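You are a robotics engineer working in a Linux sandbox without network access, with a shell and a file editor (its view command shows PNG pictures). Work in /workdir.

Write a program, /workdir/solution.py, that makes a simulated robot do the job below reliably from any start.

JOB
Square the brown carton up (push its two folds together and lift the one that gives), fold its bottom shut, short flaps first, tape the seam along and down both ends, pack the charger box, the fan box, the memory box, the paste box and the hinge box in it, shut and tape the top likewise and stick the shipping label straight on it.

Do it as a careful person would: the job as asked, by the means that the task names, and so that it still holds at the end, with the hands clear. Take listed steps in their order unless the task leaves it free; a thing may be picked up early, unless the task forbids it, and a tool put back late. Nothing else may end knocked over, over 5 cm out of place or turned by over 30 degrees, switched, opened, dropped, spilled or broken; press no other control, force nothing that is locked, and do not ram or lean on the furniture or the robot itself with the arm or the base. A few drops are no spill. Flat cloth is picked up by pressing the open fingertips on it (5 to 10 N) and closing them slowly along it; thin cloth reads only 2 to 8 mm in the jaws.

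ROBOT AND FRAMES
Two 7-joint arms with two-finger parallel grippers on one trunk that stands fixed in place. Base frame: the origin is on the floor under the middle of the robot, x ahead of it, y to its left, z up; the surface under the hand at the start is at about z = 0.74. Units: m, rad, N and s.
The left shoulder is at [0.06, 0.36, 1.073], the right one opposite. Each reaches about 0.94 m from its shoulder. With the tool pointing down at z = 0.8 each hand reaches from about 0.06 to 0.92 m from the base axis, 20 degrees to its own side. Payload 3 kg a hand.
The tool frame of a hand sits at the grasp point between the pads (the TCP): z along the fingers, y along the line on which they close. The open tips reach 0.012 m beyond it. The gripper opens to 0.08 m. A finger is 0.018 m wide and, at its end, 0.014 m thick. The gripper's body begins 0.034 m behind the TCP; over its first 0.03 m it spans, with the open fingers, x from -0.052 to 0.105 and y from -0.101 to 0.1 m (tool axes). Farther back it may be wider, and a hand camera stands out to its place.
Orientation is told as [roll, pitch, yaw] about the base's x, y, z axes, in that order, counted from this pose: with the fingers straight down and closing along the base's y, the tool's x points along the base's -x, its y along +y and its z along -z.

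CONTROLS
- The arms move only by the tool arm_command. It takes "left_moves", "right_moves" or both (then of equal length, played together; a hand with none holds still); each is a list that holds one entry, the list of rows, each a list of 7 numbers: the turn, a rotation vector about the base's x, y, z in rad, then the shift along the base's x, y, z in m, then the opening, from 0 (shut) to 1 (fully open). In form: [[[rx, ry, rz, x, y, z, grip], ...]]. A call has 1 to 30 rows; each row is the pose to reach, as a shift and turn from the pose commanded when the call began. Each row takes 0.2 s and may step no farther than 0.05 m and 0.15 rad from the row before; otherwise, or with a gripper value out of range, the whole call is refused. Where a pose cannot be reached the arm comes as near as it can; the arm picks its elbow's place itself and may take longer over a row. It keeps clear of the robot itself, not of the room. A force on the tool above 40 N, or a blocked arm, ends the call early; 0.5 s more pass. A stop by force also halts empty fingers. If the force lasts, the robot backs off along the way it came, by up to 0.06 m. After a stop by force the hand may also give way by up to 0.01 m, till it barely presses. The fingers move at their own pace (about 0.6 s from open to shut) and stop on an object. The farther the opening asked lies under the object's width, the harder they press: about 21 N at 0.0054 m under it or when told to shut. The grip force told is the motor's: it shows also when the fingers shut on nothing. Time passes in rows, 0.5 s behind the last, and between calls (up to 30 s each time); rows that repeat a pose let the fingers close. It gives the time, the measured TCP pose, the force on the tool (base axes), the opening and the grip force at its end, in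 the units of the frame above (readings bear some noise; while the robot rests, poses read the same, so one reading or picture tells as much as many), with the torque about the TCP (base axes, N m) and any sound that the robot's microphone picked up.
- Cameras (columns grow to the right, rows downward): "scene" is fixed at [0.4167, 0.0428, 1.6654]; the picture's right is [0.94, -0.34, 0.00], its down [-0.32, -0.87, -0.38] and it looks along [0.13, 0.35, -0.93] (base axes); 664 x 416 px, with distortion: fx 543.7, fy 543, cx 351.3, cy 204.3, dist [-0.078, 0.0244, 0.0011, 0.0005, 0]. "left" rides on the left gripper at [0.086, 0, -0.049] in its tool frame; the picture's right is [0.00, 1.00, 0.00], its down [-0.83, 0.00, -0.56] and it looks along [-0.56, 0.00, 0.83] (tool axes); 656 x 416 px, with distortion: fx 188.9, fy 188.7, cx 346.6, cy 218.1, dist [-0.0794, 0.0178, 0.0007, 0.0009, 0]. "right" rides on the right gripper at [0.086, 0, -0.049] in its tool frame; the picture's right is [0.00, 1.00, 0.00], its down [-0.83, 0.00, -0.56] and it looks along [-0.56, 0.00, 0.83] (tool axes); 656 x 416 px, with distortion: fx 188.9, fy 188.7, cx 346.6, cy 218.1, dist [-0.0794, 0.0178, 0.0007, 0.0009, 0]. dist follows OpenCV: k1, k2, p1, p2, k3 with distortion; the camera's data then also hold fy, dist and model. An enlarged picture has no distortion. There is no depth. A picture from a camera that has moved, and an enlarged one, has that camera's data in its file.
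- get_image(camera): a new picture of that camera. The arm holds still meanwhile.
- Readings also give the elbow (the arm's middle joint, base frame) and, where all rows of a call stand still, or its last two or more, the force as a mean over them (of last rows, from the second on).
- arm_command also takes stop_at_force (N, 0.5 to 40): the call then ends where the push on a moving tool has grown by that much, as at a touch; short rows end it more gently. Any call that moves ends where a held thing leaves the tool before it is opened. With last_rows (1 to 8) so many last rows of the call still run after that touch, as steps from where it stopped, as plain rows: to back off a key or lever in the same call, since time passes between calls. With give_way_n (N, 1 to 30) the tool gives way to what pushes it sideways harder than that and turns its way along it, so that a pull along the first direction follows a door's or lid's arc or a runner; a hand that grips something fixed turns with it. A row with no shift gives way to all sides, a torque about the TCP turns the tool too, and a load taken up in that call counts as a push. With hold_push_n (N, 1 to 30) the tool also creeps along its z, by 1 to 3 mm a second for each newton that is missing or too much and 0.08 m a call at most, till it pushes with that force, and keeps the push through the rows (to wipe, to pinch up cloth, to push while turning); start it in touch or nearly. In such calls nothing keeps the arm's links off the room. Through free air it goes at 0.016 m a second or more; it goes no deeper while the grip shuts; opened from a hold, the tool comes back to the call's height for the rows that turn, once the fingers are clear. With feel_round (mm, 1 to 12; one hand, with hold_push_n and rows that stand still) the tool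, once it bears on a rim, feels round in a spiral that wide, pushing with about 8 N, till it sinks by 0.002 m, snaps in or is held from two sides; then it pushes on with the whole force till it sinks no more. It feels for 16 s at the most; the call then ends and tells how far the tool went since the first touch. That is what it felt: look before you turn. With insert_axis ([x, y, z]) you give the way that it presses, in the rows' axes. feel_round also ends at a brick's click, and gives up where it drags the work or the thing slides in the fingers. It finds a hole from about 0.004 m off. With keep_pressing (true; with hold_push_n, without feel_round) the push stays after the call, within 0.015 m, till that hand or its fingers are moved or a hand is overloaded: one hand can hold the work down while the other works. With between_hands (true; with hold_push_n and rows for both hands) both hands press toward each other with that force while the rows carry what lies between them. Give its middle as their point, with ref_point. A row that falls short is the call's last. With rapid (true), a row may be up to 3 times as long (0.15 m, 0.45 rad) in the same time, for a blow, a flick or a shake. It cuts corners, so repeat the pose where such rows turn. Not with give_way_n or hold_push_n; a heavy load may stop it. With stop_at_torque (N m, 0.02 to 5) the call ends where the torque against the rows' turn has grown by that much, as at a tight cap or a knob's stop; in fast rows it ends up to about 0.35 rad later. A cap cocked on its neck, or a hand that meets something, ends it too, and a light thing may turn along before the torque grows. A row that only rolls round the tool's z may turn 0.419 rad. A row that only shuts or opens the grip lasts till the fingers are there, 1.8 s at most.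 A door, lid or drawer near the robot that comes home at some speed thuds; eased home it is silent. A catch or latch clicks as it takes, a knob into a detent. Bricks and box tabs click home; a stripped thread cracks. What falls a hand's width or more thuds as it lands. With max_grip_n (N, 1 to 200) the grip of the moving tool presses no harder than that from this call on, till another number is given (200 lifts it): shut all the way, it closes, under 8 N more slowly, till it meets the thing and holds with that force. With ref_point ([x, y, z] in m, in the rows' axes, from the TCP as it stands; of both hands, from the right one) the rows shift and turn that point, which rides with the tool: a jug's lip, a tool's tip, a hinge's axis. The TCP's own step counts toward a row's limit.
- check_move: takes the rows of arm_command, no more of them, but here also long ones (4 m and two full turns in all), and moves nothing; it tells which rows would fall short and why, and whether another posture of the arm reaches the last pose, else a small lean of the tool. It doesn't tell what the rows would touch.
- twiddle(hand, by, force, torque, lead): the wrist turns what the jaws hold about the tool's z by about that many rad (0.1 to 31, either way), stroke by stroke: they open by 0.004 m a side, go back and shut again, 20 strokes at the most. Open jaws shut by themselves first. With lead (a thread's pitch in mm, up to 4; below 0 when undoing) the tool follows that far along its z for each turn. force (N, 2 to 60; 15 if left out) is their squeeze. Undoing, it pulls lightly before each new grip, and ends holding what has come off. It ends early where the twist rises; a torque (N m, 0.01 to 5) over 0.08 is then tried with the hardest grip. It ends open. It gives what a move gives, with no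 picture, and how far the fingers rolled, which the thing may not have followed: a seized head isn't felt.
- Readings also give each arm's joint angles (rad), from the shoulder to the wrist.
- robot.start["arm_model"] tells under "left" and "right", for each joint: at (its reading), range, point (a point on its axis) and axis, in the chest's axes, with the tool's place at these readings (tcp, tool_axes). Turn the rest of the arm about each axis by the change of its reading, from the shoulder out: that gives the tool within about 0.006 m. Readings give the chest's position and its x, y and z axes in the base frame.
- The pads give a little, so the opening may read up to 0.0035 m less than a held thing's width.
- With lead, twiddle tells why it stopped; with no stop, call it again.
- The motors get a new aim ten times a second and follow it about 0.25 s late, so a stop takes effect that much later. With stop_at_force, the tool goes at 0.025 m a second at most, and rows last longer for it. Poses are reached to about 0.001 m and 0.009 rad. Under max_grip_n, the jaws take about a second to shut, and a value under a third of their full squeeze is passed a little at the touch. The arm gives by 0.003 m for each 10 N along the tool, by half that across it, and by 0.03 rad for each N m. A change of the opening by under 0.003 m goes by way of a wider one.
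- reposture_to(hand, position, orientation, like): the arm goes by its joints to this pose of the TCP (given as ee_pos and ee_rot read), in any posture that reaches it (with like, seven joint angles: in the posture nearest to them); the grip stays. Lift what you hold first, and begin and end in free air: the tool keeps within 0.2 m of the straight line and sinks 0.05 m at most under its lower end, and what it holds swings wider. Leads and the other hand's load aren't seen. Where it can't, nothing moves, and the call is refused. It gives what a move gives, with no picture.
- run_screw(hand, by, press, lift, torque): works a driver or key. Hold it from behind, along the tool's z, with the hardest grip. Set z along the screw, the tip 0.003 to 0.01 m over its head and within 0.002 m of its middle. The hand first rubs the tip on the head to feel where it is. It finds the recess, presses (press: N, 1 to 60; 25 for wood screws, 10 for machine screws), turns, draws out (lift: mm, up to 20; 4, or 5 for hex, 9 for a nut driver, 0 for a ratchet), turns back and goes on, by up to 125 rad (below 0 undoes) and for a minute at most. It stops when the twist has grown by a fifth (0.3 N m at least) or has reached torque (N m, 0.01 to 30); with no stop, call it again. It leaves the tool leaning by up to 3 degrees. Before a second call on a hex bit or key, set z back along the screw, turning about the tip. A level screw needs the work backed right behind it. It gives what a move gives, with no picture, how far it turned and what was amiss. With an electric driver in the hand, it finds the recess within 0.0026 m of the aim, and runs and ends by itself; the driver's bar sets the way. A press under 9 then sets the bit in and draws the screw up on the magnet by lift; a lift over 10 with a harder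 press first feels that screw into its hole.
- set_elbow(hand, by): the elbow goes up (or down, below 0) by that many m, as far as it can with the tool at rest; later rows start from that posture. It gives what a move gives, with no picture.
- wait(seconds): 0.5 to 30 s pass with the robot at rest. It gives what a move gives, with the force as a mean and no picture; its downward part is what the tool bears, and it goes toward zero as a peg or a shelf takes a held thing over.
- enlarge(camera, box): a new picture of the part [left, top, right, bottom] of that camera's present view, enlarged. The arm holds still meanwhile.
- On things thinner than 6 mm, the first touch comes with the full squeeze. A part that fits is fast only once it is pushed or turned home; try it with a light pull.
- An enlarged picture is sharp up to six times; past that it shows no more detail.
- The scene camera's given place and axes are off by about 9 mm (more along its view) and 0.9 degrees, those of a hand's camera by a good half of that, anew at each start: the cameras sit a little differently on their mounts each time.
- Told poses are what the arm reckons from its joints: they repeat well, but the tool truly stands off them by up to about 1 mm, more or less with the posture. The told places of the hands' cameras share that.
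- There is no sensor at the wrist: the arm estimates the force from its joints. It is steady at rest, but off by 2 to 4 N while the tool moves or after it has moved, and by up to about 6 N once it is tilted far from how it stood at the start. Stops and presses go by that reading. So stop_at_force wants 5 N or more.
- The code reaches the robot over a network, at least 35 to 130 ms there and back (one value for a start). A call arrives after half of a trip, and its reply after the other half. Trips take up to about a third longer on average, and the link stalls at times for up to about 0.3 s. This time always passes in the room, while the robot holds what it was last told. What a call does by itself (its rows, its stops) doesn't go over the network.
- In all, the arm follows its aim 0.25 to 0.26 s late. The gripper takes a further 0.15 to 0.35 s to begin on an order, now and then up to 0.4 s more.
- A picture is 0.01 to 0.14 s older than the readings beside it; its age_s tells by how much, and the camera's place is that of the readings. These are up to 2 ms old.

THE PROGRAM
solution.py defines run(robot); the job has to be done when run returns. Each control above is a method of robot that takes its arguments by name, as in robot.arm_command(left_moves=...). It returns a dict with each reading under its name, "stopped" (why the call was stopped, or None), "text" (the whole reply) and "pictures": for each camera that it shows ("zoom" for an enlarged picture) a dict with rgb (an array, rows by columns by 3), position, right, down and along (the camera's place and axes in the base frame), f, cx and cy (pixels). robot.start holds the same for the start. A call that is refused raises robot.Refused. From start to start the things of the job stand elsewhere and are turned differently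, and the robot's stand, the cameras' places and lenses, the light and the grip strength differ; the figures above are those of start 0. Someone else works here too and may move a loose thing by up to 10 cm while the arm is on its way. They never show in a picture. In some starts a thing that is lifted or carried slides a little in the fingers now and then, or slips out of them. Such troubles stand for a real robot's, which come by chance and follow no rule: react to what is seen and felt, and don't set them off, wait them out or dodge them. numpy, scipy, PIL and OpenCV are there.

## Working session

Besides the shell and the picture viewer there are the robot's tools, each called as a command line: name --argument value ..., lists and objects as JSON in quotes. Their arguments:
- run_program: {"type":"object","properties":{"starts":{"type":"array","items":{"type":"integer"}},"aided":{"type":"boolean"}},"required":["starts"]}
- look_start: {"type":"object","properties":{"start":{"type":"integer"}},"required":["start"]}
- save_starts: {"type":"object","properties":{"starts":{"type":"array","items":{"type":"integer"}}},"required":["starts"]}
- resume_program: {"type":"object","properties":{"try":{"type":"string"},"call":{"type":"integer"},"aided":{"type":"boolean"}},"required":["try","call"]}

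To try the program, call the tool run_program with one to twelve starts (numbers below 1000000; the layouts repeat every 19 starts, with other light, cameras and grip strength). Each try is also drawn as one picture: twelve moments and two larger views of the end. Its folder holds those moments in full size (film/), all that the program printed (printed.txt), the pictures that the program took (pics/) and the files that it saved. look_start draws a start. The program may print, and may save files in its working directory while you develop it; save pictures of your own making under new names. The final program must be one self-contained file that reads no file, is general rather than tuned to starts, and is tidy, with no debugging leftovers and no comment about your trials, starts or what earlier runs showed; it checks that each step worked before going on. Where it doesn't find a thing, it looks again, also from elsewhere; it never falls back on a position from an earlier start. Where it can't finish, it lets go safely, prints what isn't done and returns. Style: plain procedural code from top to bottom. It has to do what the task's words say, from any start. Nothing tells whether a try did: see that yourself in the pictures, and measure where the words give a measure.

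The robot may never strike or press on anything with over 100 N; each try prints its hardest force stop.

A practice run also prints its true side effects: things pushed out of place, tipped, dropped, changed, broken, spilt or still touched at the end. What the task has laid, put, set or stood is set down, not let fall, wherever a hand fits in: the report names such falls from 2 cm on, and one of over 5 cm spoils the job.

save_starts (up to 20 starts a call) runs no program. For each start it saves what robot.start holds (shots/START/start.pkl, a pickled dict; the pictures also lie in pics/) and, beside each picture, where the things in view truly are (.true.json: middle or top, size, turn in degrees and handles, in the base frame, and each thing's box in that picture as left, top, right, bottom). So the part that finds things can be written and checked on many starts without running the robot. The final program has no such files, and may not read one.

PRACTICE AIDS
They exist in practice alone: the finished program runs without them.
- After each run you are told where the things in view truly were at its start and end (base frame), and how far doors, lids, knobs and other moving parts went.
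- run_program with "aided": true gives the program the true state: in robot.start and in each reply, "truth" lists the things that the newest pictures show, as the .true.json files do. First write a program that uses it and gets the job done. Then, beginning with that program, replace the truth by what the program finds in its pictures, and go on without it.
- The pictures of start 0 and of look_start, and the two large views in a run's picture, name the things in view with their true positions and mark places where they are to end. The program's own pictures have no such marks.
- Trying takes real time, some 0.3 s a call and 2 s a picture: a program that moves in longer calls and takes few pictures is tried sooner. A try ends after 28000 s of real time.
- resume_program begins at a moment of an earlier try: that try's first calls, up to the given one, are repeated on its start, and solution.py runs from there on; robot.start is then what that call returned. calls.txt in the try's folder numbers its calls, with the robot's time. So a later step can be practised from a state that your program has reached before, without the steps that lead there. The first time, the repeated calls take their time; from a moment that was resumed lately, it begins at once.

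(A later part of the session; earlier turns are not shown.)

```bash
cd /workdir && ls && wc -l dev/sol/*.py && cat dev/sol/10_base.py dev/sol/20_arm.py
```

```text
__pycache__
dev
pics
runs
shots
solution.py
start0
v
  176 dev/sol/10_base.py
   78 dev/sol/20_arm.py
  240 dev/sol/30_motion.py
  212 dev/sol/40_vision.py
   78 dev/sol/45_find.py
  299 dev/sol/50_carton.py
  182 dev/sol/55_tape.py
  126 dev/sol/60_pack.py
   87 dev/sol/70_label.py
   49 dev/sol/90_run.py
 1527 total
"""Sets up a flat carton, tapes its bottom, packs five boxes, tapes its top and labels it.

Lengths are in metres and angles in degrees, joint angles excepted. A pose of a hand is
(position, axes, opening). A place of a thing is (x, y, yaw, ...) on the table.
"""
import itertools

import cv2
import numpy as np
from scipy.optimize import least_squares
from scipy.spatial.transform import Rotation

X, Y, Z = np.eye(3)
SIDE = {"left": 1, "right": -1}
DOWN = np.diag([-1.0, 1.0, -1.0])       # tool axes with the fingers down, closing along y
TABLE = 0.74
TABLE_SIZE = (0.7, 0.8)
TIP = 0.0122                            # from the TCP to the fingertips
ROWS = 30                               # in one call
TRIES = 3

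# The carton: its inside, its hinges from the middle, their heights with each end up, and the flaps' length.
INNER = (0.22, 0.15)
HALF = {"short": 0.112, "long": 0.0768}
HINGE = {"bottom": {"short": 0.1635, "long": 0.167}, "top": {"short": 0.088, "long": 0.0927}}
FLAP = 0.076
CARD = 0.0035
FLAT = (0.243, 0.372)
FOLD_GRIP = -0.026                      # where the folds are held, from their middle
FLAPS = {"short": slice(4, 6), "long": slice(6, 8)}     # in the carton's place, and among its parts
SPREAD = {"short": -90, "long": -82}    # how far the top flaps are bent outward; half of it stays
AJAR = 53                               # where long flaps rest after they were held shut
LABEL = (0.114, 0.076)
LABEL_GRIP = 0.021                      # from where the label bends to the fingertips that hold it
LABEL_SPOT = np.array([0, 0.036, 0.0947])
LEAFLET = (0.42, 0.3)
FEEDER = (0.108, 0.12, 0.075)
BOXES = {"memory": (0.08, 0.042, 0.018), "paste": (0.07, 0.026, 0.024), "charger": (0.09, 0.048, 0.03),
         "fan": (0.055, 0.055, 0.022), "hinge": (0.075, 0.034, 0.024)}
# The tape gun lying on its side, from its middle, with x toward its nose.
GUN_ROLLER = np.array([0.1415, -0.0505, 0.0])
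GUN_WIDTH = 0.058
GUN_HANDLE = 0.022
ROLLER = 0.0115
DABS = (0.044, 0.017)                   # how far down the end walls the tape is pressed on

ROBOT = {}      # the robot's link and its newest readings
ARMS = {}       # per hand: the model of the arm
AIM = {}        # per hand: the pose last commanded
CAMERAS = {}    # per hand: the colour of the table and the error of the mount
PLACES = {}     # per thing: where it was last seen
LIFTED = {}     # per thing that was lifted and not set down again: where it lay
TAPED = set()   # the stretches of tape that were heard to run


class Trouble(Exception):
    """A step that did not work."""


def require(condition, trouble):
    if not condition:
        raise Trouble(trouble)


# ---------------------------------------------------------------- geometry

def vec(*values):
    return np.array(values, float)


def sin(angle):
    return np.sin(np.radians(angle))


def cos(angle):
    return np.cos(np.radians(angle))


def turn(axis, angle):
    return cv2.Rodrigues(axis * np.radians(angle))[0]


def wrap(angle, period=360):
    return (angle + period / 2) % period - period / 2


def axes(along, camera_side):
    """Tool axes with the fingers along one direction and the camera toward another."""
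    y = np.cross(along, camera_side)
    y = y / np.linalg.norm(y)
    return np.column_stack([np.cross(y, along), y, along])


def at(place, points):
    """Points given in the frame of a place on the table, in the base frame."""
    return np.asarray(points, float) @ turn(Z, place[2]).T + (place[0], place[1], TABLE)


def moved(place, shift):
    """The place shifted along its own axes."""
    return vec(*at(place, shift)[:2], *place[2:])


def distance(first, second):
    return np.hypot(first[0] - second[0], first[1] - second[1])


def spot(ahead, left, yaw=0):
    """A place, told from the middle of the table's near edge."""
    return PLACES["table"] + (ahead - TABLE_SIZE[0] / 2, left, yaw)


def block(middle, size, tilt=0):
    """The corners of a block, tilted about y; corners 4, 2 and 1 adjoin corner 0 along x, y and z."""
    corners = np.array(list(itertools.product((-0.5, 0.5), repeat=3))) * size
    return corners @ turn(Y, tilt).T + middle


def clearance(points, radii, blocks):
    """The least gap between a set of balls (last axis but one) and the blocks."""
    least = np.full(points.shape[:-2], 1.0)
    for corners in blocks:
        edges = corners[[4, 2, 1]] - corners[0]
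        size = np.linalg.norm(edges, axis=1)
        beyond = np.abs((points - corners.mean(0)) @ (edges.T / size)) - size / 2
        gaps = np.linalg.norm(np.maximum(beyond, 0), axis=-1) + np.minimum(beyond.max(-1), 0) - radii
        least = np.minimum(least, gaps.min(-1))
    return least


# ---------------------------------------------------------------- the things' shapes, as convex parts

def carton_parts(end, skew, *flaps):
    """Walls and upper flaps of the carton with that end up; a flap's angle is 0 upright and 90 shut."""
    parts = []
    for (kind, azimuth), angle in zip((("short", 0), ("short", 180), ("long", 90), ("long", 270)), flaps):
        width = INNER[kind == "short"]
        hinge = vec(HALF[kind], 0, HINGE[end][kind])
        wall = block(hinge * (1, 1, 0.5), (0.001, width, hinge[2]))
        flap = block(hinge + FLAP / 2 * vec(-sin(angle), 0, cos(angle)), (0.001, width - 0.006, FLAP - 0.002), -angle)
        parts += [part @ turn(Z, azimuth).T for part in (wall, flap)]
    return [part + np.outer(part[:, 1], X) * sin(skew) for part in parts[::2] + parts[1::2]]


def gun_parts(roll):
    """The gun's tape and handle, and two blocks round the rest; rolled by 180, its plate hides part of the handle."""
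    angles, length = np.arange(0, 360, 20), 0.106 if roll else 0.128
    tape = np.vstack([np.c_[0.038 + 0.054 * cos(angles), 0.01 + 0.054 * sin(angles), 0 * angles + z]
                      for z in (-0.025, 0.025)])
    handle = block((length / 2 - 0.151, -0.017, 0), (length, GUN_HANDLE, 0.03))
    bulk = [block((0.036, 0.009, 0), (0.1, 0.1, GUN_WIDTH)), block((0.12, -0.04, 0), (0.07, 0.05, GUN_WIDTH))]
    return [part @ turn(X, roll).T + GUN_WIDTH / 2 * Z for part in (tape, handle, *bulk)]


def leaflet_part(height):
    """The leaflet from its foot up to a height along its leaning sheet."""
    return block(height / 2 * vec(sin(25), 0, cos(25)), (0.002, LEAFLET[0], height), 25)


def shape(name, place):
    """The convex parts that make the outline of a thing at a place."""
    if name in HINGE:
        parts = carton_parts(name, *place[3:])
    elif name in BOXES:
        parts = [block((0, 0, place[5] / 2), place[3:])]
    elif name == "gun":
        parts = gun_parts(place[3])[:2]
    elif name == "flat":
        parts = [block((0, 0, 0.005), (*FLAT, 0.008))]
    elif name == "label":
        parts = [block((0, 0, place[3]), (*LABEL, 0.0004))]
    elif name == "feeder":
        parts = [block((0.031, 0, FEEDER[2] / 2), FEEDER)]
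    else:
        parts = [leaflet_part(0.05)]
    return [at(place, part) for part in parts]


# ---------------------------------------------------------------- the arms' model

def model_arm(hand, start):
    """Joint axes of an arm, and balls that cover its links: (link, middle, radius)."""
    arm = {key: np.array(value, float) for key, value in start["arm_model"][hand].items()}
    point, tcp = arm["point"] + start["chest position"], arm["tcp"] + start["chest position"]
    axis = arm["axis"] / np.linalg.norm(arm["axis"], axis=1, keepdims=True)
    nearest = []
    for i in range(6):
        along = np.linalg.lstsq(np.c_[axis[i], -axis[i + 1]], point[i + 1] - point[i], rcond=None)[0]
        nearest.append((point[i] + along[0] * axis[i], point[i + 1] + along[1] * axis[i + 1]))
    shoulder, (elbow, forearm), wrist, flange = nearest[0][0], nearest[3], nearest[4][0], nearest[5][1]
    neck = wrist + 0.52 * (forearm - wrist)
    inward = -SIDE[hand] * axis[5]
    x, y, z = arm["tool_axes"]
    rods = [(0, shoulder - 0.3 * Z, shoulder, 0.08, 4), (3, shoulder, elbow, 0.06, 4),
            (3, elbow - 0.055 * axis[3], elbow + 0.055 * axis[3], 0.058, 3), (4, forearm, neck, 0.056, 4),
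            (5, neck + 0.06 * inward, wrist + 0.09 * inward, 0.033, 5), (5, wrist, wrist + 0.08 * inward, 0.055, 3),
            (6, wrist, flange, 0.046, 3), (6, flange - 0.04 * z, flange + 0.075 * z, 0.045, 4),
            (7, tcp - 0.06 * z - 0.078 * y, tcp - 0.06 * z + 0.078 * y, 0.026, 9),
            (7, tcp - 0.085 * z - 0.075 * y, tcp - 0.085 * z + 0.075 * y, 0.028, 7),
            (7, tcp - 0.058 * z + 0.09 * x, tcp - 0.1 * z + 0.04 * x, 0.021, 3),
            (7, tcp - 0.046 * z - 0.04 * x, tcp - 0.066 * z - 0.04 * x, 0.016, 2)]
    balls = [(link, a + k * (b - a), radius) for link, a, b, radius, n in rods for k in np.linspace(0, 1, n)]
    arm["link"], arm["middle"], arm["radius"] = (np.array(column) for column in zip(*balls))
    ARMS[hand] = dict(arm, point=point, axis=axis, tcp=tcp, shoulder=shoulder)


def link_frames(hand, joints):
    """Turn and shift of each link, for many sets of joint angles at once."""
    arm = ARMS[hand]
    turns, shifts = [np.tile(np.eye(3), (len(joints), 1, 1))], [np.zeros((len(joints), 3))]
    for axis, point, angle in zip(arm["axis"], arm["point"], (joints - arm["at"]).T[:, :, None, None]):
        cross = np.cross(np.eye(3), axis)
        turns.append(turns[-1] @ (np.eye(3) + np.sin(angle) * cross + (1 - np.cos(angle)) * (cross @ cross)))
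        shifts.append(shifts[-1] + (turns[-2] - turns[-1]) @ point)
    return np.stack(turns, 1), np.stack(shifts, 1)


def arm_balls(hand, joints):
    arm = ARMS[hand]
    turns, shifts = link_frames(hand, joints)
    return np.einsum("nbij,bj->nbi", turns[:, arm["link"]], arm["middle"]) + shifts[:, arm["link"]]


def finger_balls(opening):
    """Balls that cover the fingers, in the tool's frame, and their radii."""
    rows = [(x, side * (0.04 * opening + out), z, radius) for side in (1, -1) for x in (-0.003, 0.003)
            for out, z, radius in ((0.007, 0.005, 0.008), (0.009, -0.008, 0.01), (0.015, -0.025, 0.012))]
    return np.array(rows)[:, :3], np.array(rows)[:, 3]


def solve_joints(hand, joints, position, tool, rounds):
    """Moves each set of joint angles toward its pose by the least change; also tells how far off it ends."""
    arm = ARMS[hand]
    for done in range(rounds + 1):
        turns, shifts = link_frames(hand, joints)
        tcp = turns[:, 7] @ arm["tcp"] + shifts[:, 7]
        twist = Rotation.from_matrix(tool @ arm["tool_axes"] @ turns[:, 7].transpose(0, 2, 1)).as_rotvec()
        error = np.hstack([position - tcp, 0.3 * twist])
        if done == rounds:
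            return joints, np.linalg.norm(error, axis=1)
        axis = np.einsum("nkij,kj->nki", turns[:, :7], arm["axis"])
        point = np.einsum("nkij,kj->nki", turns[:, :7], arm["point"]) + shifts[:, :7]
        effect = np.concatenate([np.cross(axis, tcp[:, None] - point), 0.3 * axis], axis=2)
        step = (effect @ np.linalg.solve(effect.transpose(0, 2, 1) @ effect + 1e-4 * np.eye(6), error[..., None]))[..., 0]
        step /= np.maximum(1, np.abs(step).max(1, keepdims=True) / 0.3)
        joints = np.clip(joints + step, *arm["range"].T)


def joints_now(hand):
    return np.array([ROBOT[hand + "_joint angles"]], float)


def pose_now(hand):
    return vec(*ROBOT[hand + "_ee_pos"]), Rotation.from_euler("xyz", ROBOT[hand + "_ee_rot"]).as_matrix() @ DOWN
```

```bash
cd /workdir && cat dev/sol/30_motion.py
```

```text
# ---------------------------------------------------------------- moving

def call(control, **arguments):
    reply = getattr(ROBOT["link"], control)(**arguments)
    ROBOT.update(reply, sounds=ROBOT["sounds"] + str(reply.get("heard", "")))
    return reply


def heard(sound):
    """How often a sound was heard since this was last asked."""
    count, ROBOT["sounds"] = ROBOT["sounds"].count(sound), ""
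    return count


def holds(hand, width):
    return AIM[hand][2] == 0 and abs(ROBOT[hand + "_opening"] - width) < 0.005


def both(pose_of, *arguments, speed=0.2, **named):
    """A step for both hands; pose_of takes the side first, 1 for the left hand."""
    return {"speed": speed, **{hand: pose_of(side, *arguments, **named) for hand, side in SIDE.items()}}


def shifted(pose, shift, opening=None):
    return pose[0] + shift, pose[1], pose[2] if opening is None else opening


def placed(place, *steps):
    """Steps given in the frame of a place, in the base frame."""
    return [{**step, **{hand: (at(place, step[hand][0]), turn(Z, place[2]) @ step[hand][1], step[hand][2])
                        for hand in SIDE if hand in step}} for step in steps]


def fingertip(point, normal, tool, opening, finger=0):
    """The pose in which one fingertip (1 or -1 along the tool's y) or both (0) rest on a point of a face."""
    corners = np.array([(x, side * (0.04 * opening + y), TIP) for side in ((finger,) if finger else (1, -1))
                        for x in (-0.009, 0.009) for y in (0, 0.014)]) @ tool.T
    middle = corners.mean(0)
    return point - middle - normal * ((corners - middle) @ normal).min(), tool, opening


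def push(hand, direction):
    """The force with which a hand pushes in a direction."""
    return -np.dot(ROBOT[hand + "_force"], direction)


def rows_of(steps, start):
    """Per hand, the poses along straight lines through the steps, a row apart."""
    last = dict(start)
    rows = {hand: [] for hand in SIDE if any(hand in step for step in steps)}
    for step in steps:
        goal = {hand: step.get(hand, last[hand]) for hand in rows}
        ways = {hand: (goal[hand][0] - last[hand][0],
                       Rotation.from_matrix(goal[hand][1] @ last[hand][1].T).as_rotvec(degrees=True)) for hand in rows}
        count = int(max(max(np.linalg.norm(shift) / (0.2 * step.get("speed", 0.2)), np.linalg.norm(twist) / 8.3)
                        for shift, twist in ways.values()) - 1e-6) + 1
        for hand, (shift, twist) in ways.items():
            rows[hand] += [(last[hand][0] + k * shift, turn(twist, k) @ last[hand][1], goal[hand][2])
                           for k in np.arange(1, count + 1) / count]
        last.update(goal)
    return rows


def follow(*steps, **options):
    """Moves through the steps; with stop_at_force, tells whether it touched."""
    rows = rows_of(steps, AIM)
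    for first in range(0, max(map(len, rows.values())), ROWS):
        part = {hand: poses[first:first + ROWS] for hand, poses in rows.items()}
        moves = {hand + "_moves": [[np.r_[Rotation.from_matrix(tool @ AIM[hand][1].T).as_rotvec(),
                                          position - AIM[hand][0], opening].tolist()
                                    for position, tool, opening in poses]] for hand, poses in part.items()}
        reply = call("arm_command", **moves, **options)
        hitch = reply["stopped"] or " ".join(f"{key} {reply[key]}" for key in reply if "out of reach" in key)
        for hand, poses in part.items():
            AIM[hand] = (*pose_now(hand), poses[-1][2]) if hitch else poses[-1]
        if hitch and not (options and reply["stopped"]):
            raise Trouble(hitch)
        if hitch:
            return True
    return False


def set_grip(opening, *hands):
    follow(*[{hand: shifted(AIM[hand], 0, opening) for hand in hands}] * 2)


def obstacles(*but):
    """Blocks for the table, the wall on its left, the apparatus on its right and the things on it."""
    table = PLACES["table"]
    blocks = [at(table, block((0, -0.4, -0.05), (TABLE_SIZE[0], 2, 0.1))),
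              at(table, block((0, TABLE_SIZE[1] / 2 + 0.495, 0), (4, 1, 4))),
              at(table, block((0.15, -TABLE_SIZE[1] / 2 - 0.34, 0), (0.4, 0.6, 0.26)))] * ("table" not in but)
    for name, place in PLACES.items():
        if name in (*but, "table", "packing"):
            continue
        if name == "leaflet":
            blocks.append(at(place, leaflet_part(LEAFLET[1])))
        elif name == "gun":
            blocks += [at(place, part) for part in gun_parts(place[3])[1:]]
        else:
            blocks += shape(name, place)
    return blocks


def hand_room(poses, blocks):
    """For each pose of a hand, the least gap to the blocks of its body, and that of its fingers."""
    arm = ARMS["left"]
    own = arm["link"] == 7
    body = (arm["middle"][own] - arm["tcp"]) @ arm["tool_axes"].T
    fingers = np.array([position + finger_balls(opening)[0] @ tool.T for position, tool, opening in poses])
    return (clearance(np.array([position + body @ tool.T for position, tool, _ in poses]), arm["radius"][own], blocks),
            clearance(fingers, finger_balls(0)[1], blocks))


def room_around(place, size):
    """The gap between the carton, covering that size at a place, and the other things."""
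    shares = np.linspace(-0.5, 0.5, 15)
    points = at(place, [(x * size[0], y * size[1], 0.018) for x in shares for y in shares])
    return clearance(points, 0, obstacles("table", "flat", *HINGE))


def lack(value, wanted):
    """A cost that is 0 from the wanted value up, 1 at nothing and grows fast below that."""
    return np.maximum(1 - value / wanted, 0) ** 2


def ball_gap(first, first_radii, second, second_radii):
    squares = np.sum(first ** 2, -1)[..., None] + np.sum(second ** 2, -1)[..., None, :] - 2 * first @ second.swapaxes(-1, -2)
    return (np.sqrt(np.maximum(squares, 0)) - first_radii[:, None] - second_radii).min((-2, -1))


def postures(hand, paths, blocks):
    """Tries each path (equally many poses) from many postures of the arm.

    Gives the costs (path, posture) and the joint angles (path, posture, pose).
    """
    arm, now = ARMS[hand], joints_now(hand)
    seeds = np.array([(swing, 0.2 + 0.6 * abs(swing), -swing, 2.2, roll, 0.8, 0)
                      for swing in (0, -0.5, 0.5, -1.2, 1.2) for roll in (0, -1.7, 1.7)] + [now[0]])
    positions = np.repeat([[pose[0] for pose in path] for path in paths], len(seeds), axis=0)
    tools = np.repeat([[pose[1] for pose in path] for path in paths], len(seeds), axis=0)
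    joints = np.tile(seeds, (len(paths), 1))
    wrists = positions[:, 0] - 0.2 * tools[:, 0, :, 2] - arm["shoulder"]
    joints[:, 0] -= SIDE[hand] * np.arctan2(wrists[:, 1], wrists[:, 0])
    joints[len(seeds) - 1::len(seeds)] = now
    rest = arm["tool_axes"] @ link_frames(hand, joints)[0][:, 7].transpose(0, 2, 1) @ tools[:, 0]
    roll = np.arctan2(rest[:, 1, 0] - rest[:, 0, 1], rest[:, 0, 0] + rest[:, 1, 1])
    middle = arm["range"][6].mean()
    joints[:, 6] = middle + wrap(joints[:, 6] + roll * (arm["axis"][6] @ arm["tool_axes"][2]) - middle, 2 * np.pi)

    track, worst = [], 0
    outer, own = arm["link"] >= 5, (arm["link"] > 0) & (arm["link"] < 7)
    columns = [np.concatenate([each[key][each["link"] == 0] for each in ARMS.values()]) for key in ("middle", "radius")]
    for i in range(positions.shape[1]):
        joints, miss = solve_joints(hand, joints, positions[:, i], tools[:, i], 5 if i else 25)
        balls = arm_balls(hand, joints)
        margin = np.minimum(joints - arm["range"][:, 0], arm["range"][:, 1] - joints).min(1)
        cost = (4000 * np.maximum(miss - 0.001, 0) + 5 * lack(margin, 0.2) + 3 * (1.4 - balls[:, 9, 2])
                + 8 * lack(clearance(balls[:, own], arm["radius"][own], blocks), 0.025)
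                + 8 * lack(ball_gap(balls[:, outer], arm["radius"][outer], *columns), 0.06))
        worst = np.maximum(worst, cost)
        track.append(joints)
    costs = worst + 0.1 * np.linalg.norm(track[0] - now, axis=1) + np.mean(np.square(track), axis=0)[:, 2]
    return costs.reshape(len(paths), -1), np.stack(track, 1).reshape(len(paths), len(seeds), -1, 7)


def travel(hand, pose, joints, stages):
    """Takes an arm to a pose in the posture nearest to the joint angles; in more stages it keeps straighter."""
    start, first = AIM[hand][0], joints_now(hand)
    for share in np.arange(1, stages + 1) / stages:
        position, like = start + share * (pose[0] - start), first + share * (joints - first)
        tool = pose[1] if share == 1 else link_frames(hand, like)[0][0, 7] @ ARMS[hand]["tool_axes"].T
        reply = call("reposture_to", hand=hand, position=position.tolist(), like=like[0].tolist(),
                     orientation=Rotation.from_matrix(tool @ DOWN).as_euler("xyz").tolist())
        AIM[hand] = (*(pose_now(hand) if reply["stopped"] else (position, tool)), AIM[hand][2])
        require(not reply["stopped"], reply["stopped"])


def best_pair(options):
    """From each arm's costs and tracks of joint angles, the two tracks that go best together, and their cost."""
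    costs, tracks, balls = {}, {}, {}
    for hand, (cost, track) in options.items():
        best = np.argsort(cost)[:6]
        costs[hand], tracks[hand] = cost[best], track[best]
        balls[hand] = arm_balls(hand, track[best].reshape(-1, 7)).reshape(len(best), track.shape[1], -1, 3)
    gaps = ball_gap(balls["left"][:, None], ARMS["left"]["radius"], balls["right"], ARMS["right"]["radius"])
    total = costs["left"][:, None] + costs["right"] + 6 * lack(gaps - 0.015, 0.05).max(2)
    left, right = np.unravel_index(total.argmin(), total.shape)
    return {"left": tracks["left"][left], "right": tracks["right"][right]}, total.min()


def prepare(*steps, but=()):
    """Brings the hands to the first step, in the postures that suit all the steps best."""
    rows = rows_of([dict(step, speed=0.2) for step in steps], {**AIM, **steps[0]})
    options = {hand: (np.zeros(1), joints_now(hand)[None]) for hand in SIDE}
    for hand, poses in rows.items():
        (cost,), (track,) = postures(hand, [poses[:-1:2] + poses[-1:]], obstacles(*but))
        way = joints_now(hand) + np.linspace(0.15, 0.85, 6)[:, None, None] * (track[:, 0] - joints_now(hand))
        room = clearance(arm_balls(hand, way.reshape(-1, 7)), ARMS[hand]["radius"], obstacles()).reshape(6, -1).min(0)
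        options[hand] = cost + 4 * lack(room, 0.025), track
    tracks, _ = best_pair(options)

    # The hand that gives room goes first.
    waiting = sorted(rows, key=lambda hand: SIDE[hand] * (AIM[hand][0][1] - steps[0][hand][0][1]))
    for stages, hand in itertools.product((1, 1, 3, 3), waiting):
        if hand in waiting and np.abs(tracks[hand][0] - joints_now(hand)).max() > 0.15:
            try:
                travel(hand, steps[0][hand], tracks[hand][0], stages)
            except ROBOT["link"].Refused:
                continue
        waiting = [other for other in waiting if other != hand]
    require(not waiting, "an arm finds no way to its next pose")
    follow(dict(steps[0], speed=0.2))


def effort(trials, *but):
    """For each list of (equally many) steps, a cost that grows as the arms get cramped or near to things."""
    blocks, options, costs = obstacles(*but), {}, 0
    for hand in SIDE:
        paths = []
        for steps in trials:
            path = [next(step[hand] for step in steps if hand in step)]
            for step in steps[1:]:
                path.append(step.get(hand, path[-1]))
            paths.append(path)
        options[hand] = postures(hand, paths, blocks)
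        costs = costs + vec(*[8 * lack(hand_room(path, blocks)[0].min(), 0.018) for path in paths])
    return costs + [best_pair({hand: (cost[i], track[i]) for hand, (cost, track) in options.items()})[1]
                    for i in range(len(trials))]


def look_pose(side, x, y, height=0.34, yaw=0, lean=0):
    """A hand above the table, turned outward by yaw and leaning back by lean."""
    return vec(x, y, TABLE + height), turn(Z, -side * yaw) @ turn(Y, lean) @ DOWN, 1.0


def park(hand):
    prepare({hand: look_pose(1, 0.5, 0.38, 0.68, 90) if hand == "left" else look_pose(-1, 0.42, -0.32, 0.45, 90)})
```

```bash
cd /workdir && cat dev/sol/40_vision.py dev/sol/45_find.py
```

```text
# ---------------------------------------------------------------- seeing

# Bounds of log(red / green), log(green / blue) and log(brightness), each less the table's.
COLOURS = {
    "table": ((-0.06, -0.065, -9), (0.075, 0.12, 9)),
    "flat": ((0.075, 0.0, -9), (0.27, 0.36, 9)),
    "bottom": ((0.075, 0.0, -9), (0.5, 0.8, 9)),
    "top": ((0.075, 0.0, -9), (0.5, 0.8, 9)),
    "gun": ((0.23, -9, -9), (9, 9, 9)),
    "label": ((-0.12, -0.22, -0.5), (0.02, -0.065, 9)),
    "leaflet": ((-0.12, -0.22, -0.7), (0.02, -0.055, 9)),
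    "charger": ((-0.13, -0.23, -1.0), (0.03, -0.06, 9)),
    "memory": ((-9, -0.14, -9), (-0.12, 9, 9)),
    "fan": ((-9, -9, -9), (-0.06, -0.25, 9)),
    "hinge": ((-0.08, 0.33, -9), (0.2, 9, 9)),
    "paste": ((0.26, 0.06, -9), (0.7, 9, 9)),
}


def project(view, points, mount=None):
    """Pixels of points in a view, allowing for the error of the camera's mount."""
    mount = CAMERAS[view["hand"]]["mount"] if mount is None else mount
    seen = ((points - view["position"]) @ view["axes"] - mount[:3]) @ turn(mount[3:], 1)
    depth = np.maximum(seen[..., 2], 1e-3)
    x, y = np.clip(seen[..., 0] / depth, -3, 3), np.clip(seen[..., 1] / depth, -3, 3)
    k1, k2, p1, p2, k3 = view["dist"]
    r = x * x + y * y
    scale = 1 + r * (k1 + r * (k2 + r * k3))
    return np.stack([view["cx"] + view["f"] * (x * scale + 2 * p1 * x * y + p2 * (r + 2 * x * x)),
                     view["cy"] + view["fy"] * (y * scale + 2 * p2 * x * y + p1 * (r + 2 * y * y))], -1)


def sample(image, pixels):
    flat = pixels.reshape(-1, pixels.shape[-2], 2).astype(np.float32)
    return cv2.remap(image, flat, None, cv2.INTER_LINEAR).reshape(pixels.shape[:-1] + image.shape[2:])


def table_grid(middle, reach, cell, height=0.0):
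    steps = np.arange(-round(reach / cell), round(reach / cell) + 1) * cell
    return vec(middle[0], middle[1], TABLE + height) + steps[:, None, None] * X + steps[None, :, None] * Y


def paint(view, parts):
    """The mask of the pixels that the parts cover."""
    mask = np.zeros(view["rgb"].shape[:2], np.uint8)
    for part in parts:
        cv2.fillConvexPoly(mask, cv2.convexHull(np.round(16 * project(view, part)).astype(np.int32)), 1, shift=4)
    return mask


def take_view(hand):
    """A picture of a hand's camera, with its colours relative to the table's and without the robot's parts."""
    view = dict(ROBOT["link"].get_image(camera=hand)["pictures"][hand], hand=hand)
    view["axes"] = np.column_stack([view["right"], view["down"], view["along"]])
    view.setdefault("dist", np.zeros(5))
    view.setdefault("fy", view["f"])
    view["rgb"] = cv2.GaussianBlur(np.asarray(view["rgb"], np.float32), (0, 0), 0.7)
    camera = CAMERAS.setdefault(hand, {"mount": np.zeros(6)})

    parts = []
    for name in SIDE:
        position, tool = pose_now(name)
        gap = ROBOT[name + "_opening"] / 2
        fingers = [block((0, side * (gap + out), z), size) for side in (1, -1) for out, z, size in
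                   ((0.007, 0.001, (0.023, 0.02, 0.028)), (0.02, -0.026, (0.024, 0.03, 0.026)))]
        parts += [position + finger @ tool.T for finger in fingers]
        if name != hand:
            for ball, radius in zip(arm_balls(name, joints_now(name))[0], ARMS[name]["radius"]):
                if (ball - view["position"]) @ view["axes"][:, 2] > 2 * radius:
                    parts.append(block(ball, 1.8 * radius))
    view["free"] = 1 - paint(view, parts).astype(np.float32)
    view["free"][-45:] = 0

    logs = np.log(view["rgb"] + 8)
    colour = np.dstack([logs[..., :2] - logs[..., 1:], logs.mean(2)])
    if "table" not in camera:
        camera["table"] = table_colour(view, colour)
    view["colour"] = colour - camera["table"]
    return view


def table_colour(view, colour):
    """The commonest colour on the table that is a little yellower than the room's greys."""
    def commonest(colours):
        counts, *edges = np.histogram2d(*colours[:, :2].T, bins=100, range=[(-0.5, 0.5)] * 2)
        peak = np.unravel_index(cv2.GaussianBlur(counts, (0, 0), 1.5).argmax(), counts.shape)
        middle = [edge[i] + 0.005 for edge, i in zip(edges, peak)]
        return np.median(colours[np.abs(colours[:, :2] - middle).max(1) < 0.03], axis=0)

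    grey = commonest(colour[-25:].reshape(-1, 3))
    pixels = project(view, table_grid(view["position"] + 0.3 * X, 0.35, 0.005))
    colours = sample(colour, pixels)[sample(view["free"], pixels) > 0.9]
    return commonest(colours[(np.abs(colours - grey - (0.06, 0.16, 0)) < (0.07, 0.08, 9)).all(1)])


def likeness(view, name):
    """Per pixel: 1 where it has the thing's colour, -1 where not, 0 where the robot hides it."""
    if name not in view:
        low, high = COLOURS[name]
        depth = np.minimum(view["colour"] - low, high - view["colour"]).min(2)
        view[name] = (np.clip(depth / 0.035, -1, 1) * view["free"]).astype(np.float32)
    return view[name]


def lookalikes(name):
    """The parts of other things that have a box's colour."""
    if name not in BOXES:
        return []
    return [*shape("gun", PLACES["gun"]), *shape("label", PLACES["label"]),
            at(PLACES["leaflet"], leaflet_part(LEAFLET[1]))]


def search(views, name, guess, reach, yaws):
    """The place near a guess where the thing's outline best covers its colour, and only that."""
    corners = np.vstack(shape(name, guess))
    radius = np.linalg.norm(corners[:, :2] - guess[:2], axis=1).max() + np.ptp(corners[:, 2])
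    cell = 0.003 if radius < 0.1 else 0.006
    height = corners[:, 2].mean() - TABLE
    grid = table_grid(guess, reach + radius + 0.03, cell, height)
    patch = table_grid(guess, radius + 0.03, cell, height)
    scores = 0
    for view in views:
        plan = sample(np.where(paint(view, lookalikes(name)), -1, likeness(view, name)), project(view, grid))
        pixels = project(view, patch)
        matches = []
        for yaw in yaws:
            inside = sample(paint(view, shape(name, vec(*guess[:2], yaw, *guess[3:]))), pixels)
            rim = cv2.dilate(inside, np.ones((7, 7), np.uint8)) - inside
            stencil = inside / max(inside.sum(), 1) - rim / max(rim.sum(), 1)
            matches.append(cv2.matchTemplate(plan, stencil.astype(np.float32), cv2.TM_CCORR))
        scores = scores + np.array(matches)
    spots = grid[len(patch) // 2:-(len(patch) // 2), len(patch) // 2:-(len(patch) // 2), :2]
    scores[:, (np.abs(spots - PLACES["table"][:2]) > vec(*TABLE_SIZE) / 2 + (0, 0.1 * (name in LIFTED))).any(2)] = -np.inf
    k, i, j = np.unravel_index(scores.argmax(), scores.shape)
    return vec(*spots[i, j], yaws[k], *guess[3:])


def match_outline(view, name, parts, span):
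    """Pairs points of the parts' outline with edges of the thing's colour up to span pixels away.

    Gives each point's weights on the corners, its outward normal, its edge's pixel and the edge's strength.
    """
    count, first = sum(map(len, parts)), 0
    weights, normals = [], []
    for part in parts:
        pixels = project(view, part).astype(np.float32)
        hull = cv2.convexHull(pixels, returnPoints=False)[:, 0]
        for a, b in zip(hull, np.roll(hull, -1)):
            along = pixels[b] - pixels[a]
            n = int(min(np.hypot(*along) / 3, 16))
            for share in (np.arange(n) + 0.5) / max(n, 1):
                weights.append(np.bincount([first + a, first + b], [1 - share, share], count))
                normals.append(vec(along[1], -along[0]) / np.hypot(*along))
        first += len(part)
    weights, normals = np.reshape(weights, (-1, count)), np.reshape(normals, (-1, 2))
    if not len(weights):
        return weights, normals, normals, np.zeros(0)
    pixels = project(view, weights @ np.vstack(parts))
    offsets = np.arange(-span - 2, span + 2.1, 0.5)
    lines = pixels[:, None] + offsets[:, None] * normals[:, None]
    like, rgb = sample(likeness(view, name), lines), sample(view["rgb"], lines)
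    drop = np.maximum(like[:, :-8] + like[:, 2:-6] - like[:, 6:-2] - like[:, 8:], 0) / 4
    edge = drop * np.linalg.norm(rgb[:, 5:-3] - rgb[:, 3:-5], axis=2)
    offsets = offsets[4:-4]
    best = offsets[(drop * (1 - 0.3 * np.abs(offsets) / span)).argmax(1)]
    edge = edge ** 2 * (np.abs(offsets - best[:, None]) <= 2) + 1e-9
    found = pixels + normals * (edge @ offsets / edge.sum(1))[:, None]
    outer = sample(paint(view, parts), pixels + 2.5 * normals) == 0
    keep = outer & (sample(view["free"], lines).min(1) > 0.9)
    return weights[keep], normals[keep], found[keep], drop.max(1)[keep]


def fit(views, guesses, calibrate=False, outline=shape):
    """Fits the things' outlines to the views, with the cameras' mounts if asked.

    Gives, per thing, its place and the share of its outline that lies on an edge of its colour.
    """
    state = dict(guesses, **{hand: camera["mount"] for hand, camera in CAMERAS.items()})
    spread = {name: vec(0.03, 0.03, 15, *((3, 8, 8, 8, 8) if name in HINGE else 0 * place[3:]))
              for name, place in guesses.items()}
    spread.update({hand: calibrate * vec(0.005, 0.005, 0.005, 0.5, 0.5, 0.5) for hand in CAMERAS})
    start, scale = np.concatenate(list(state.values())), np.concatenate([spread[key] for key in state])
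    cuts = np.cumsum([len(value) for value in state.values()])[:-1]

    def unpack(change):
        values = start.copy()
        values[scale > 0] += change * scale[scale > 0]
        return dict(zip(state, np.split(values, cuts)))

    def misses(change):
        now = unpack(change)
        corners = {name: np.vstack(outline(name, now[name])) for name in guesses}
        return [np.sum((project(view, weights @ corners[name], now[view["hand"]]) - found) * normals, axis=1)
                for view, name, weights, normals, found, _ in pairs]

    change = np.zeros(np.count_nonzero(scale))
    for span in (12, 8, 4, 3):
        now = unpack(change)
        pairs = [(view, name, *match_outline(view, name, outline(name, now[name]), span))
                 for view in views for name in guesses]
        strong = np.concatenate([pair[-1] for pair in pairs]) > 0.3
        soft = span / 5
        change = least_squares(lambda c: np.r_[soft * np.arcsinh(np.concatenate(misses(c))[strong] / soft), c], change,
                               method="lm", max_nfev=8 * (len(change) + 1)).x
    hits = strong & (np.abs(np.concatenate(misses(change))) < 2)
    owner = np.concatenate([[pair[1]] * len(pair[-1]) for pair in pairs])
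    now = unpack(change)
    for hand, camera in CAMERAS.items():
        camera["mount"] = now[hand]
    return {name: (now[name], hits[owner == name].sum() / max(np.sum(owner == name), 20)) for name in guesses}


def shows(views, name, parts, behind=()):
    """The share of the parts' pixels that have the thing's colour, leaving out those that others cover."""
    votes = np.concatenate([likeness(view, name)[(paint(view, parts) > paint(view, behind)) & (view["free"] > 0)]
                            for view in views])
    return np.sum(votes > 0) / max(len(votes), 20)


# ---------------------------------------------------------------- finding

# Poses to look from: distance from the table's near edge, height, yaw and lean.
LOOKS = ((0.13, 0.4, 90, 0), (0.1, 0.37, 0, 15), (0.22, 0.33, 30, 30), (0.27, 0.38, 160, 0))
SEEN = 0.38     # the least share of a thing's outline that has to show


def look(ahead, height, yaw, lean):
    """Views of both hands' cameras from above the table."""
    x, y, _ = spot(ahead, -0.04)
    prepare(both(lambda side: look_pose(side, min(x, 0.64), y + 0.2 * side, height, yaw, lean)))
    return [take_view(hand) for hand in SIDE]


def yaws_of(name, yaw):
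    return np.arange(0, 180, 10) if name in BOXES else yaw + np.arange(-40, 41, 5)


def ways_to_lie(name):
    """A thing's last place on each side that it may have fallen on."""
    if name == "gun":
        return [vec(*PLACES[name][:2], yaw, roll) for yaw in range(0, 360, 90) for roll in (0, 180)]
    return [vec(*PLACES[name][:3], *np.take(BOXES[name], order)) for order in ((0, 1, 2), (0, 2, 1), (1, 2, 0))]


def locate(name, views, reach=0.12):
    """Updates the place of a thing that is within reach of where it was, or fell; tells whether it was seen."""
    lasts, reach = (ways_to_lie(name), 0.45) if name in LIFTED else ([PLACES[name]], reach)
    guesses = [PLACES[name]] + [search(views, name, last, reach, yaws_of(name, last[2])) for last in lasts]
    place, quality = max((fit(views, {name: guess})[name] for guess in guesses), key=lambda result: result[1])
    if quality >= SEEN:
        PLACES[name] = place
    return quality >= SEEN


def find(name):
    """Looks for a thing from one side after another; gives the views that show it."""
    views = []
    for pose in LOOKS:
        views += look(*pose)
        if locate(name, views, 0.12 if len(views) == 2 else 0.45):
            return views
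    raise Trouble(f"the {name} is not to be seen")


def survey():
    """Finds the table and all things on it, and with them the errors of the cameras' mounts."""
    PLACES["table"] = vec(0.7, (AIM["left"][0][1] + AIM["right"][0][1]) / 2 - 0.05, 0)
    views = look(*LOOKS[1])
    grid = table_grid(PLACES["table"], 0.65, 0.005)
    plan = sum(sample(likeness(view, "table"), project(view, grid)) for view in views) > 0.5
    rows, columns = np.flatnonzero(plan.sum(1) > 60), np.flatnonzero(plan.sum(0) > 30)
    require(len(rows) and len(columns), "the table is not to be seen")
    corner = grid[rows[0], columns[-1]]
    PLACES["table"] = vec(corner[0] + TABLE_SIZE[0] / 2, corner[1] - TABLE_SIZE[1] / 2, 0)

    for pose in (*LOOKS[2:], LOOKS[0]):
        views += look(*pose)
    PLACES["leaflet"] = search(views, "leaflet", spot(0.45, 0), 0.12, np.arange(-12, 13, 3))
    for name, sizes in {"gun": (0,), "label": FEEDER[2:], "flat": (), **BOXES}.items():
        PLACES[name] = search(views[:4], name, vec(*spot(0.3, 0), *sizes), 0.4, yaws_of(name, 0))
    found = fit(views, {name: PLACES[name] for name in ("label", *BOXES)}, calibrate=True)
    for name in ("gun", "flat", "leaflet"):
        found.update(fit(views, {name: PLACES[name]}))
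    PLACES.update({name: place for name, (place, _) in found.items()})
    for name, (_, quality) in found.items():
        if quality < SEEN and name != "leaflet":
            find(name)
    PLACES["feeder"] = PLACES["label"]
```

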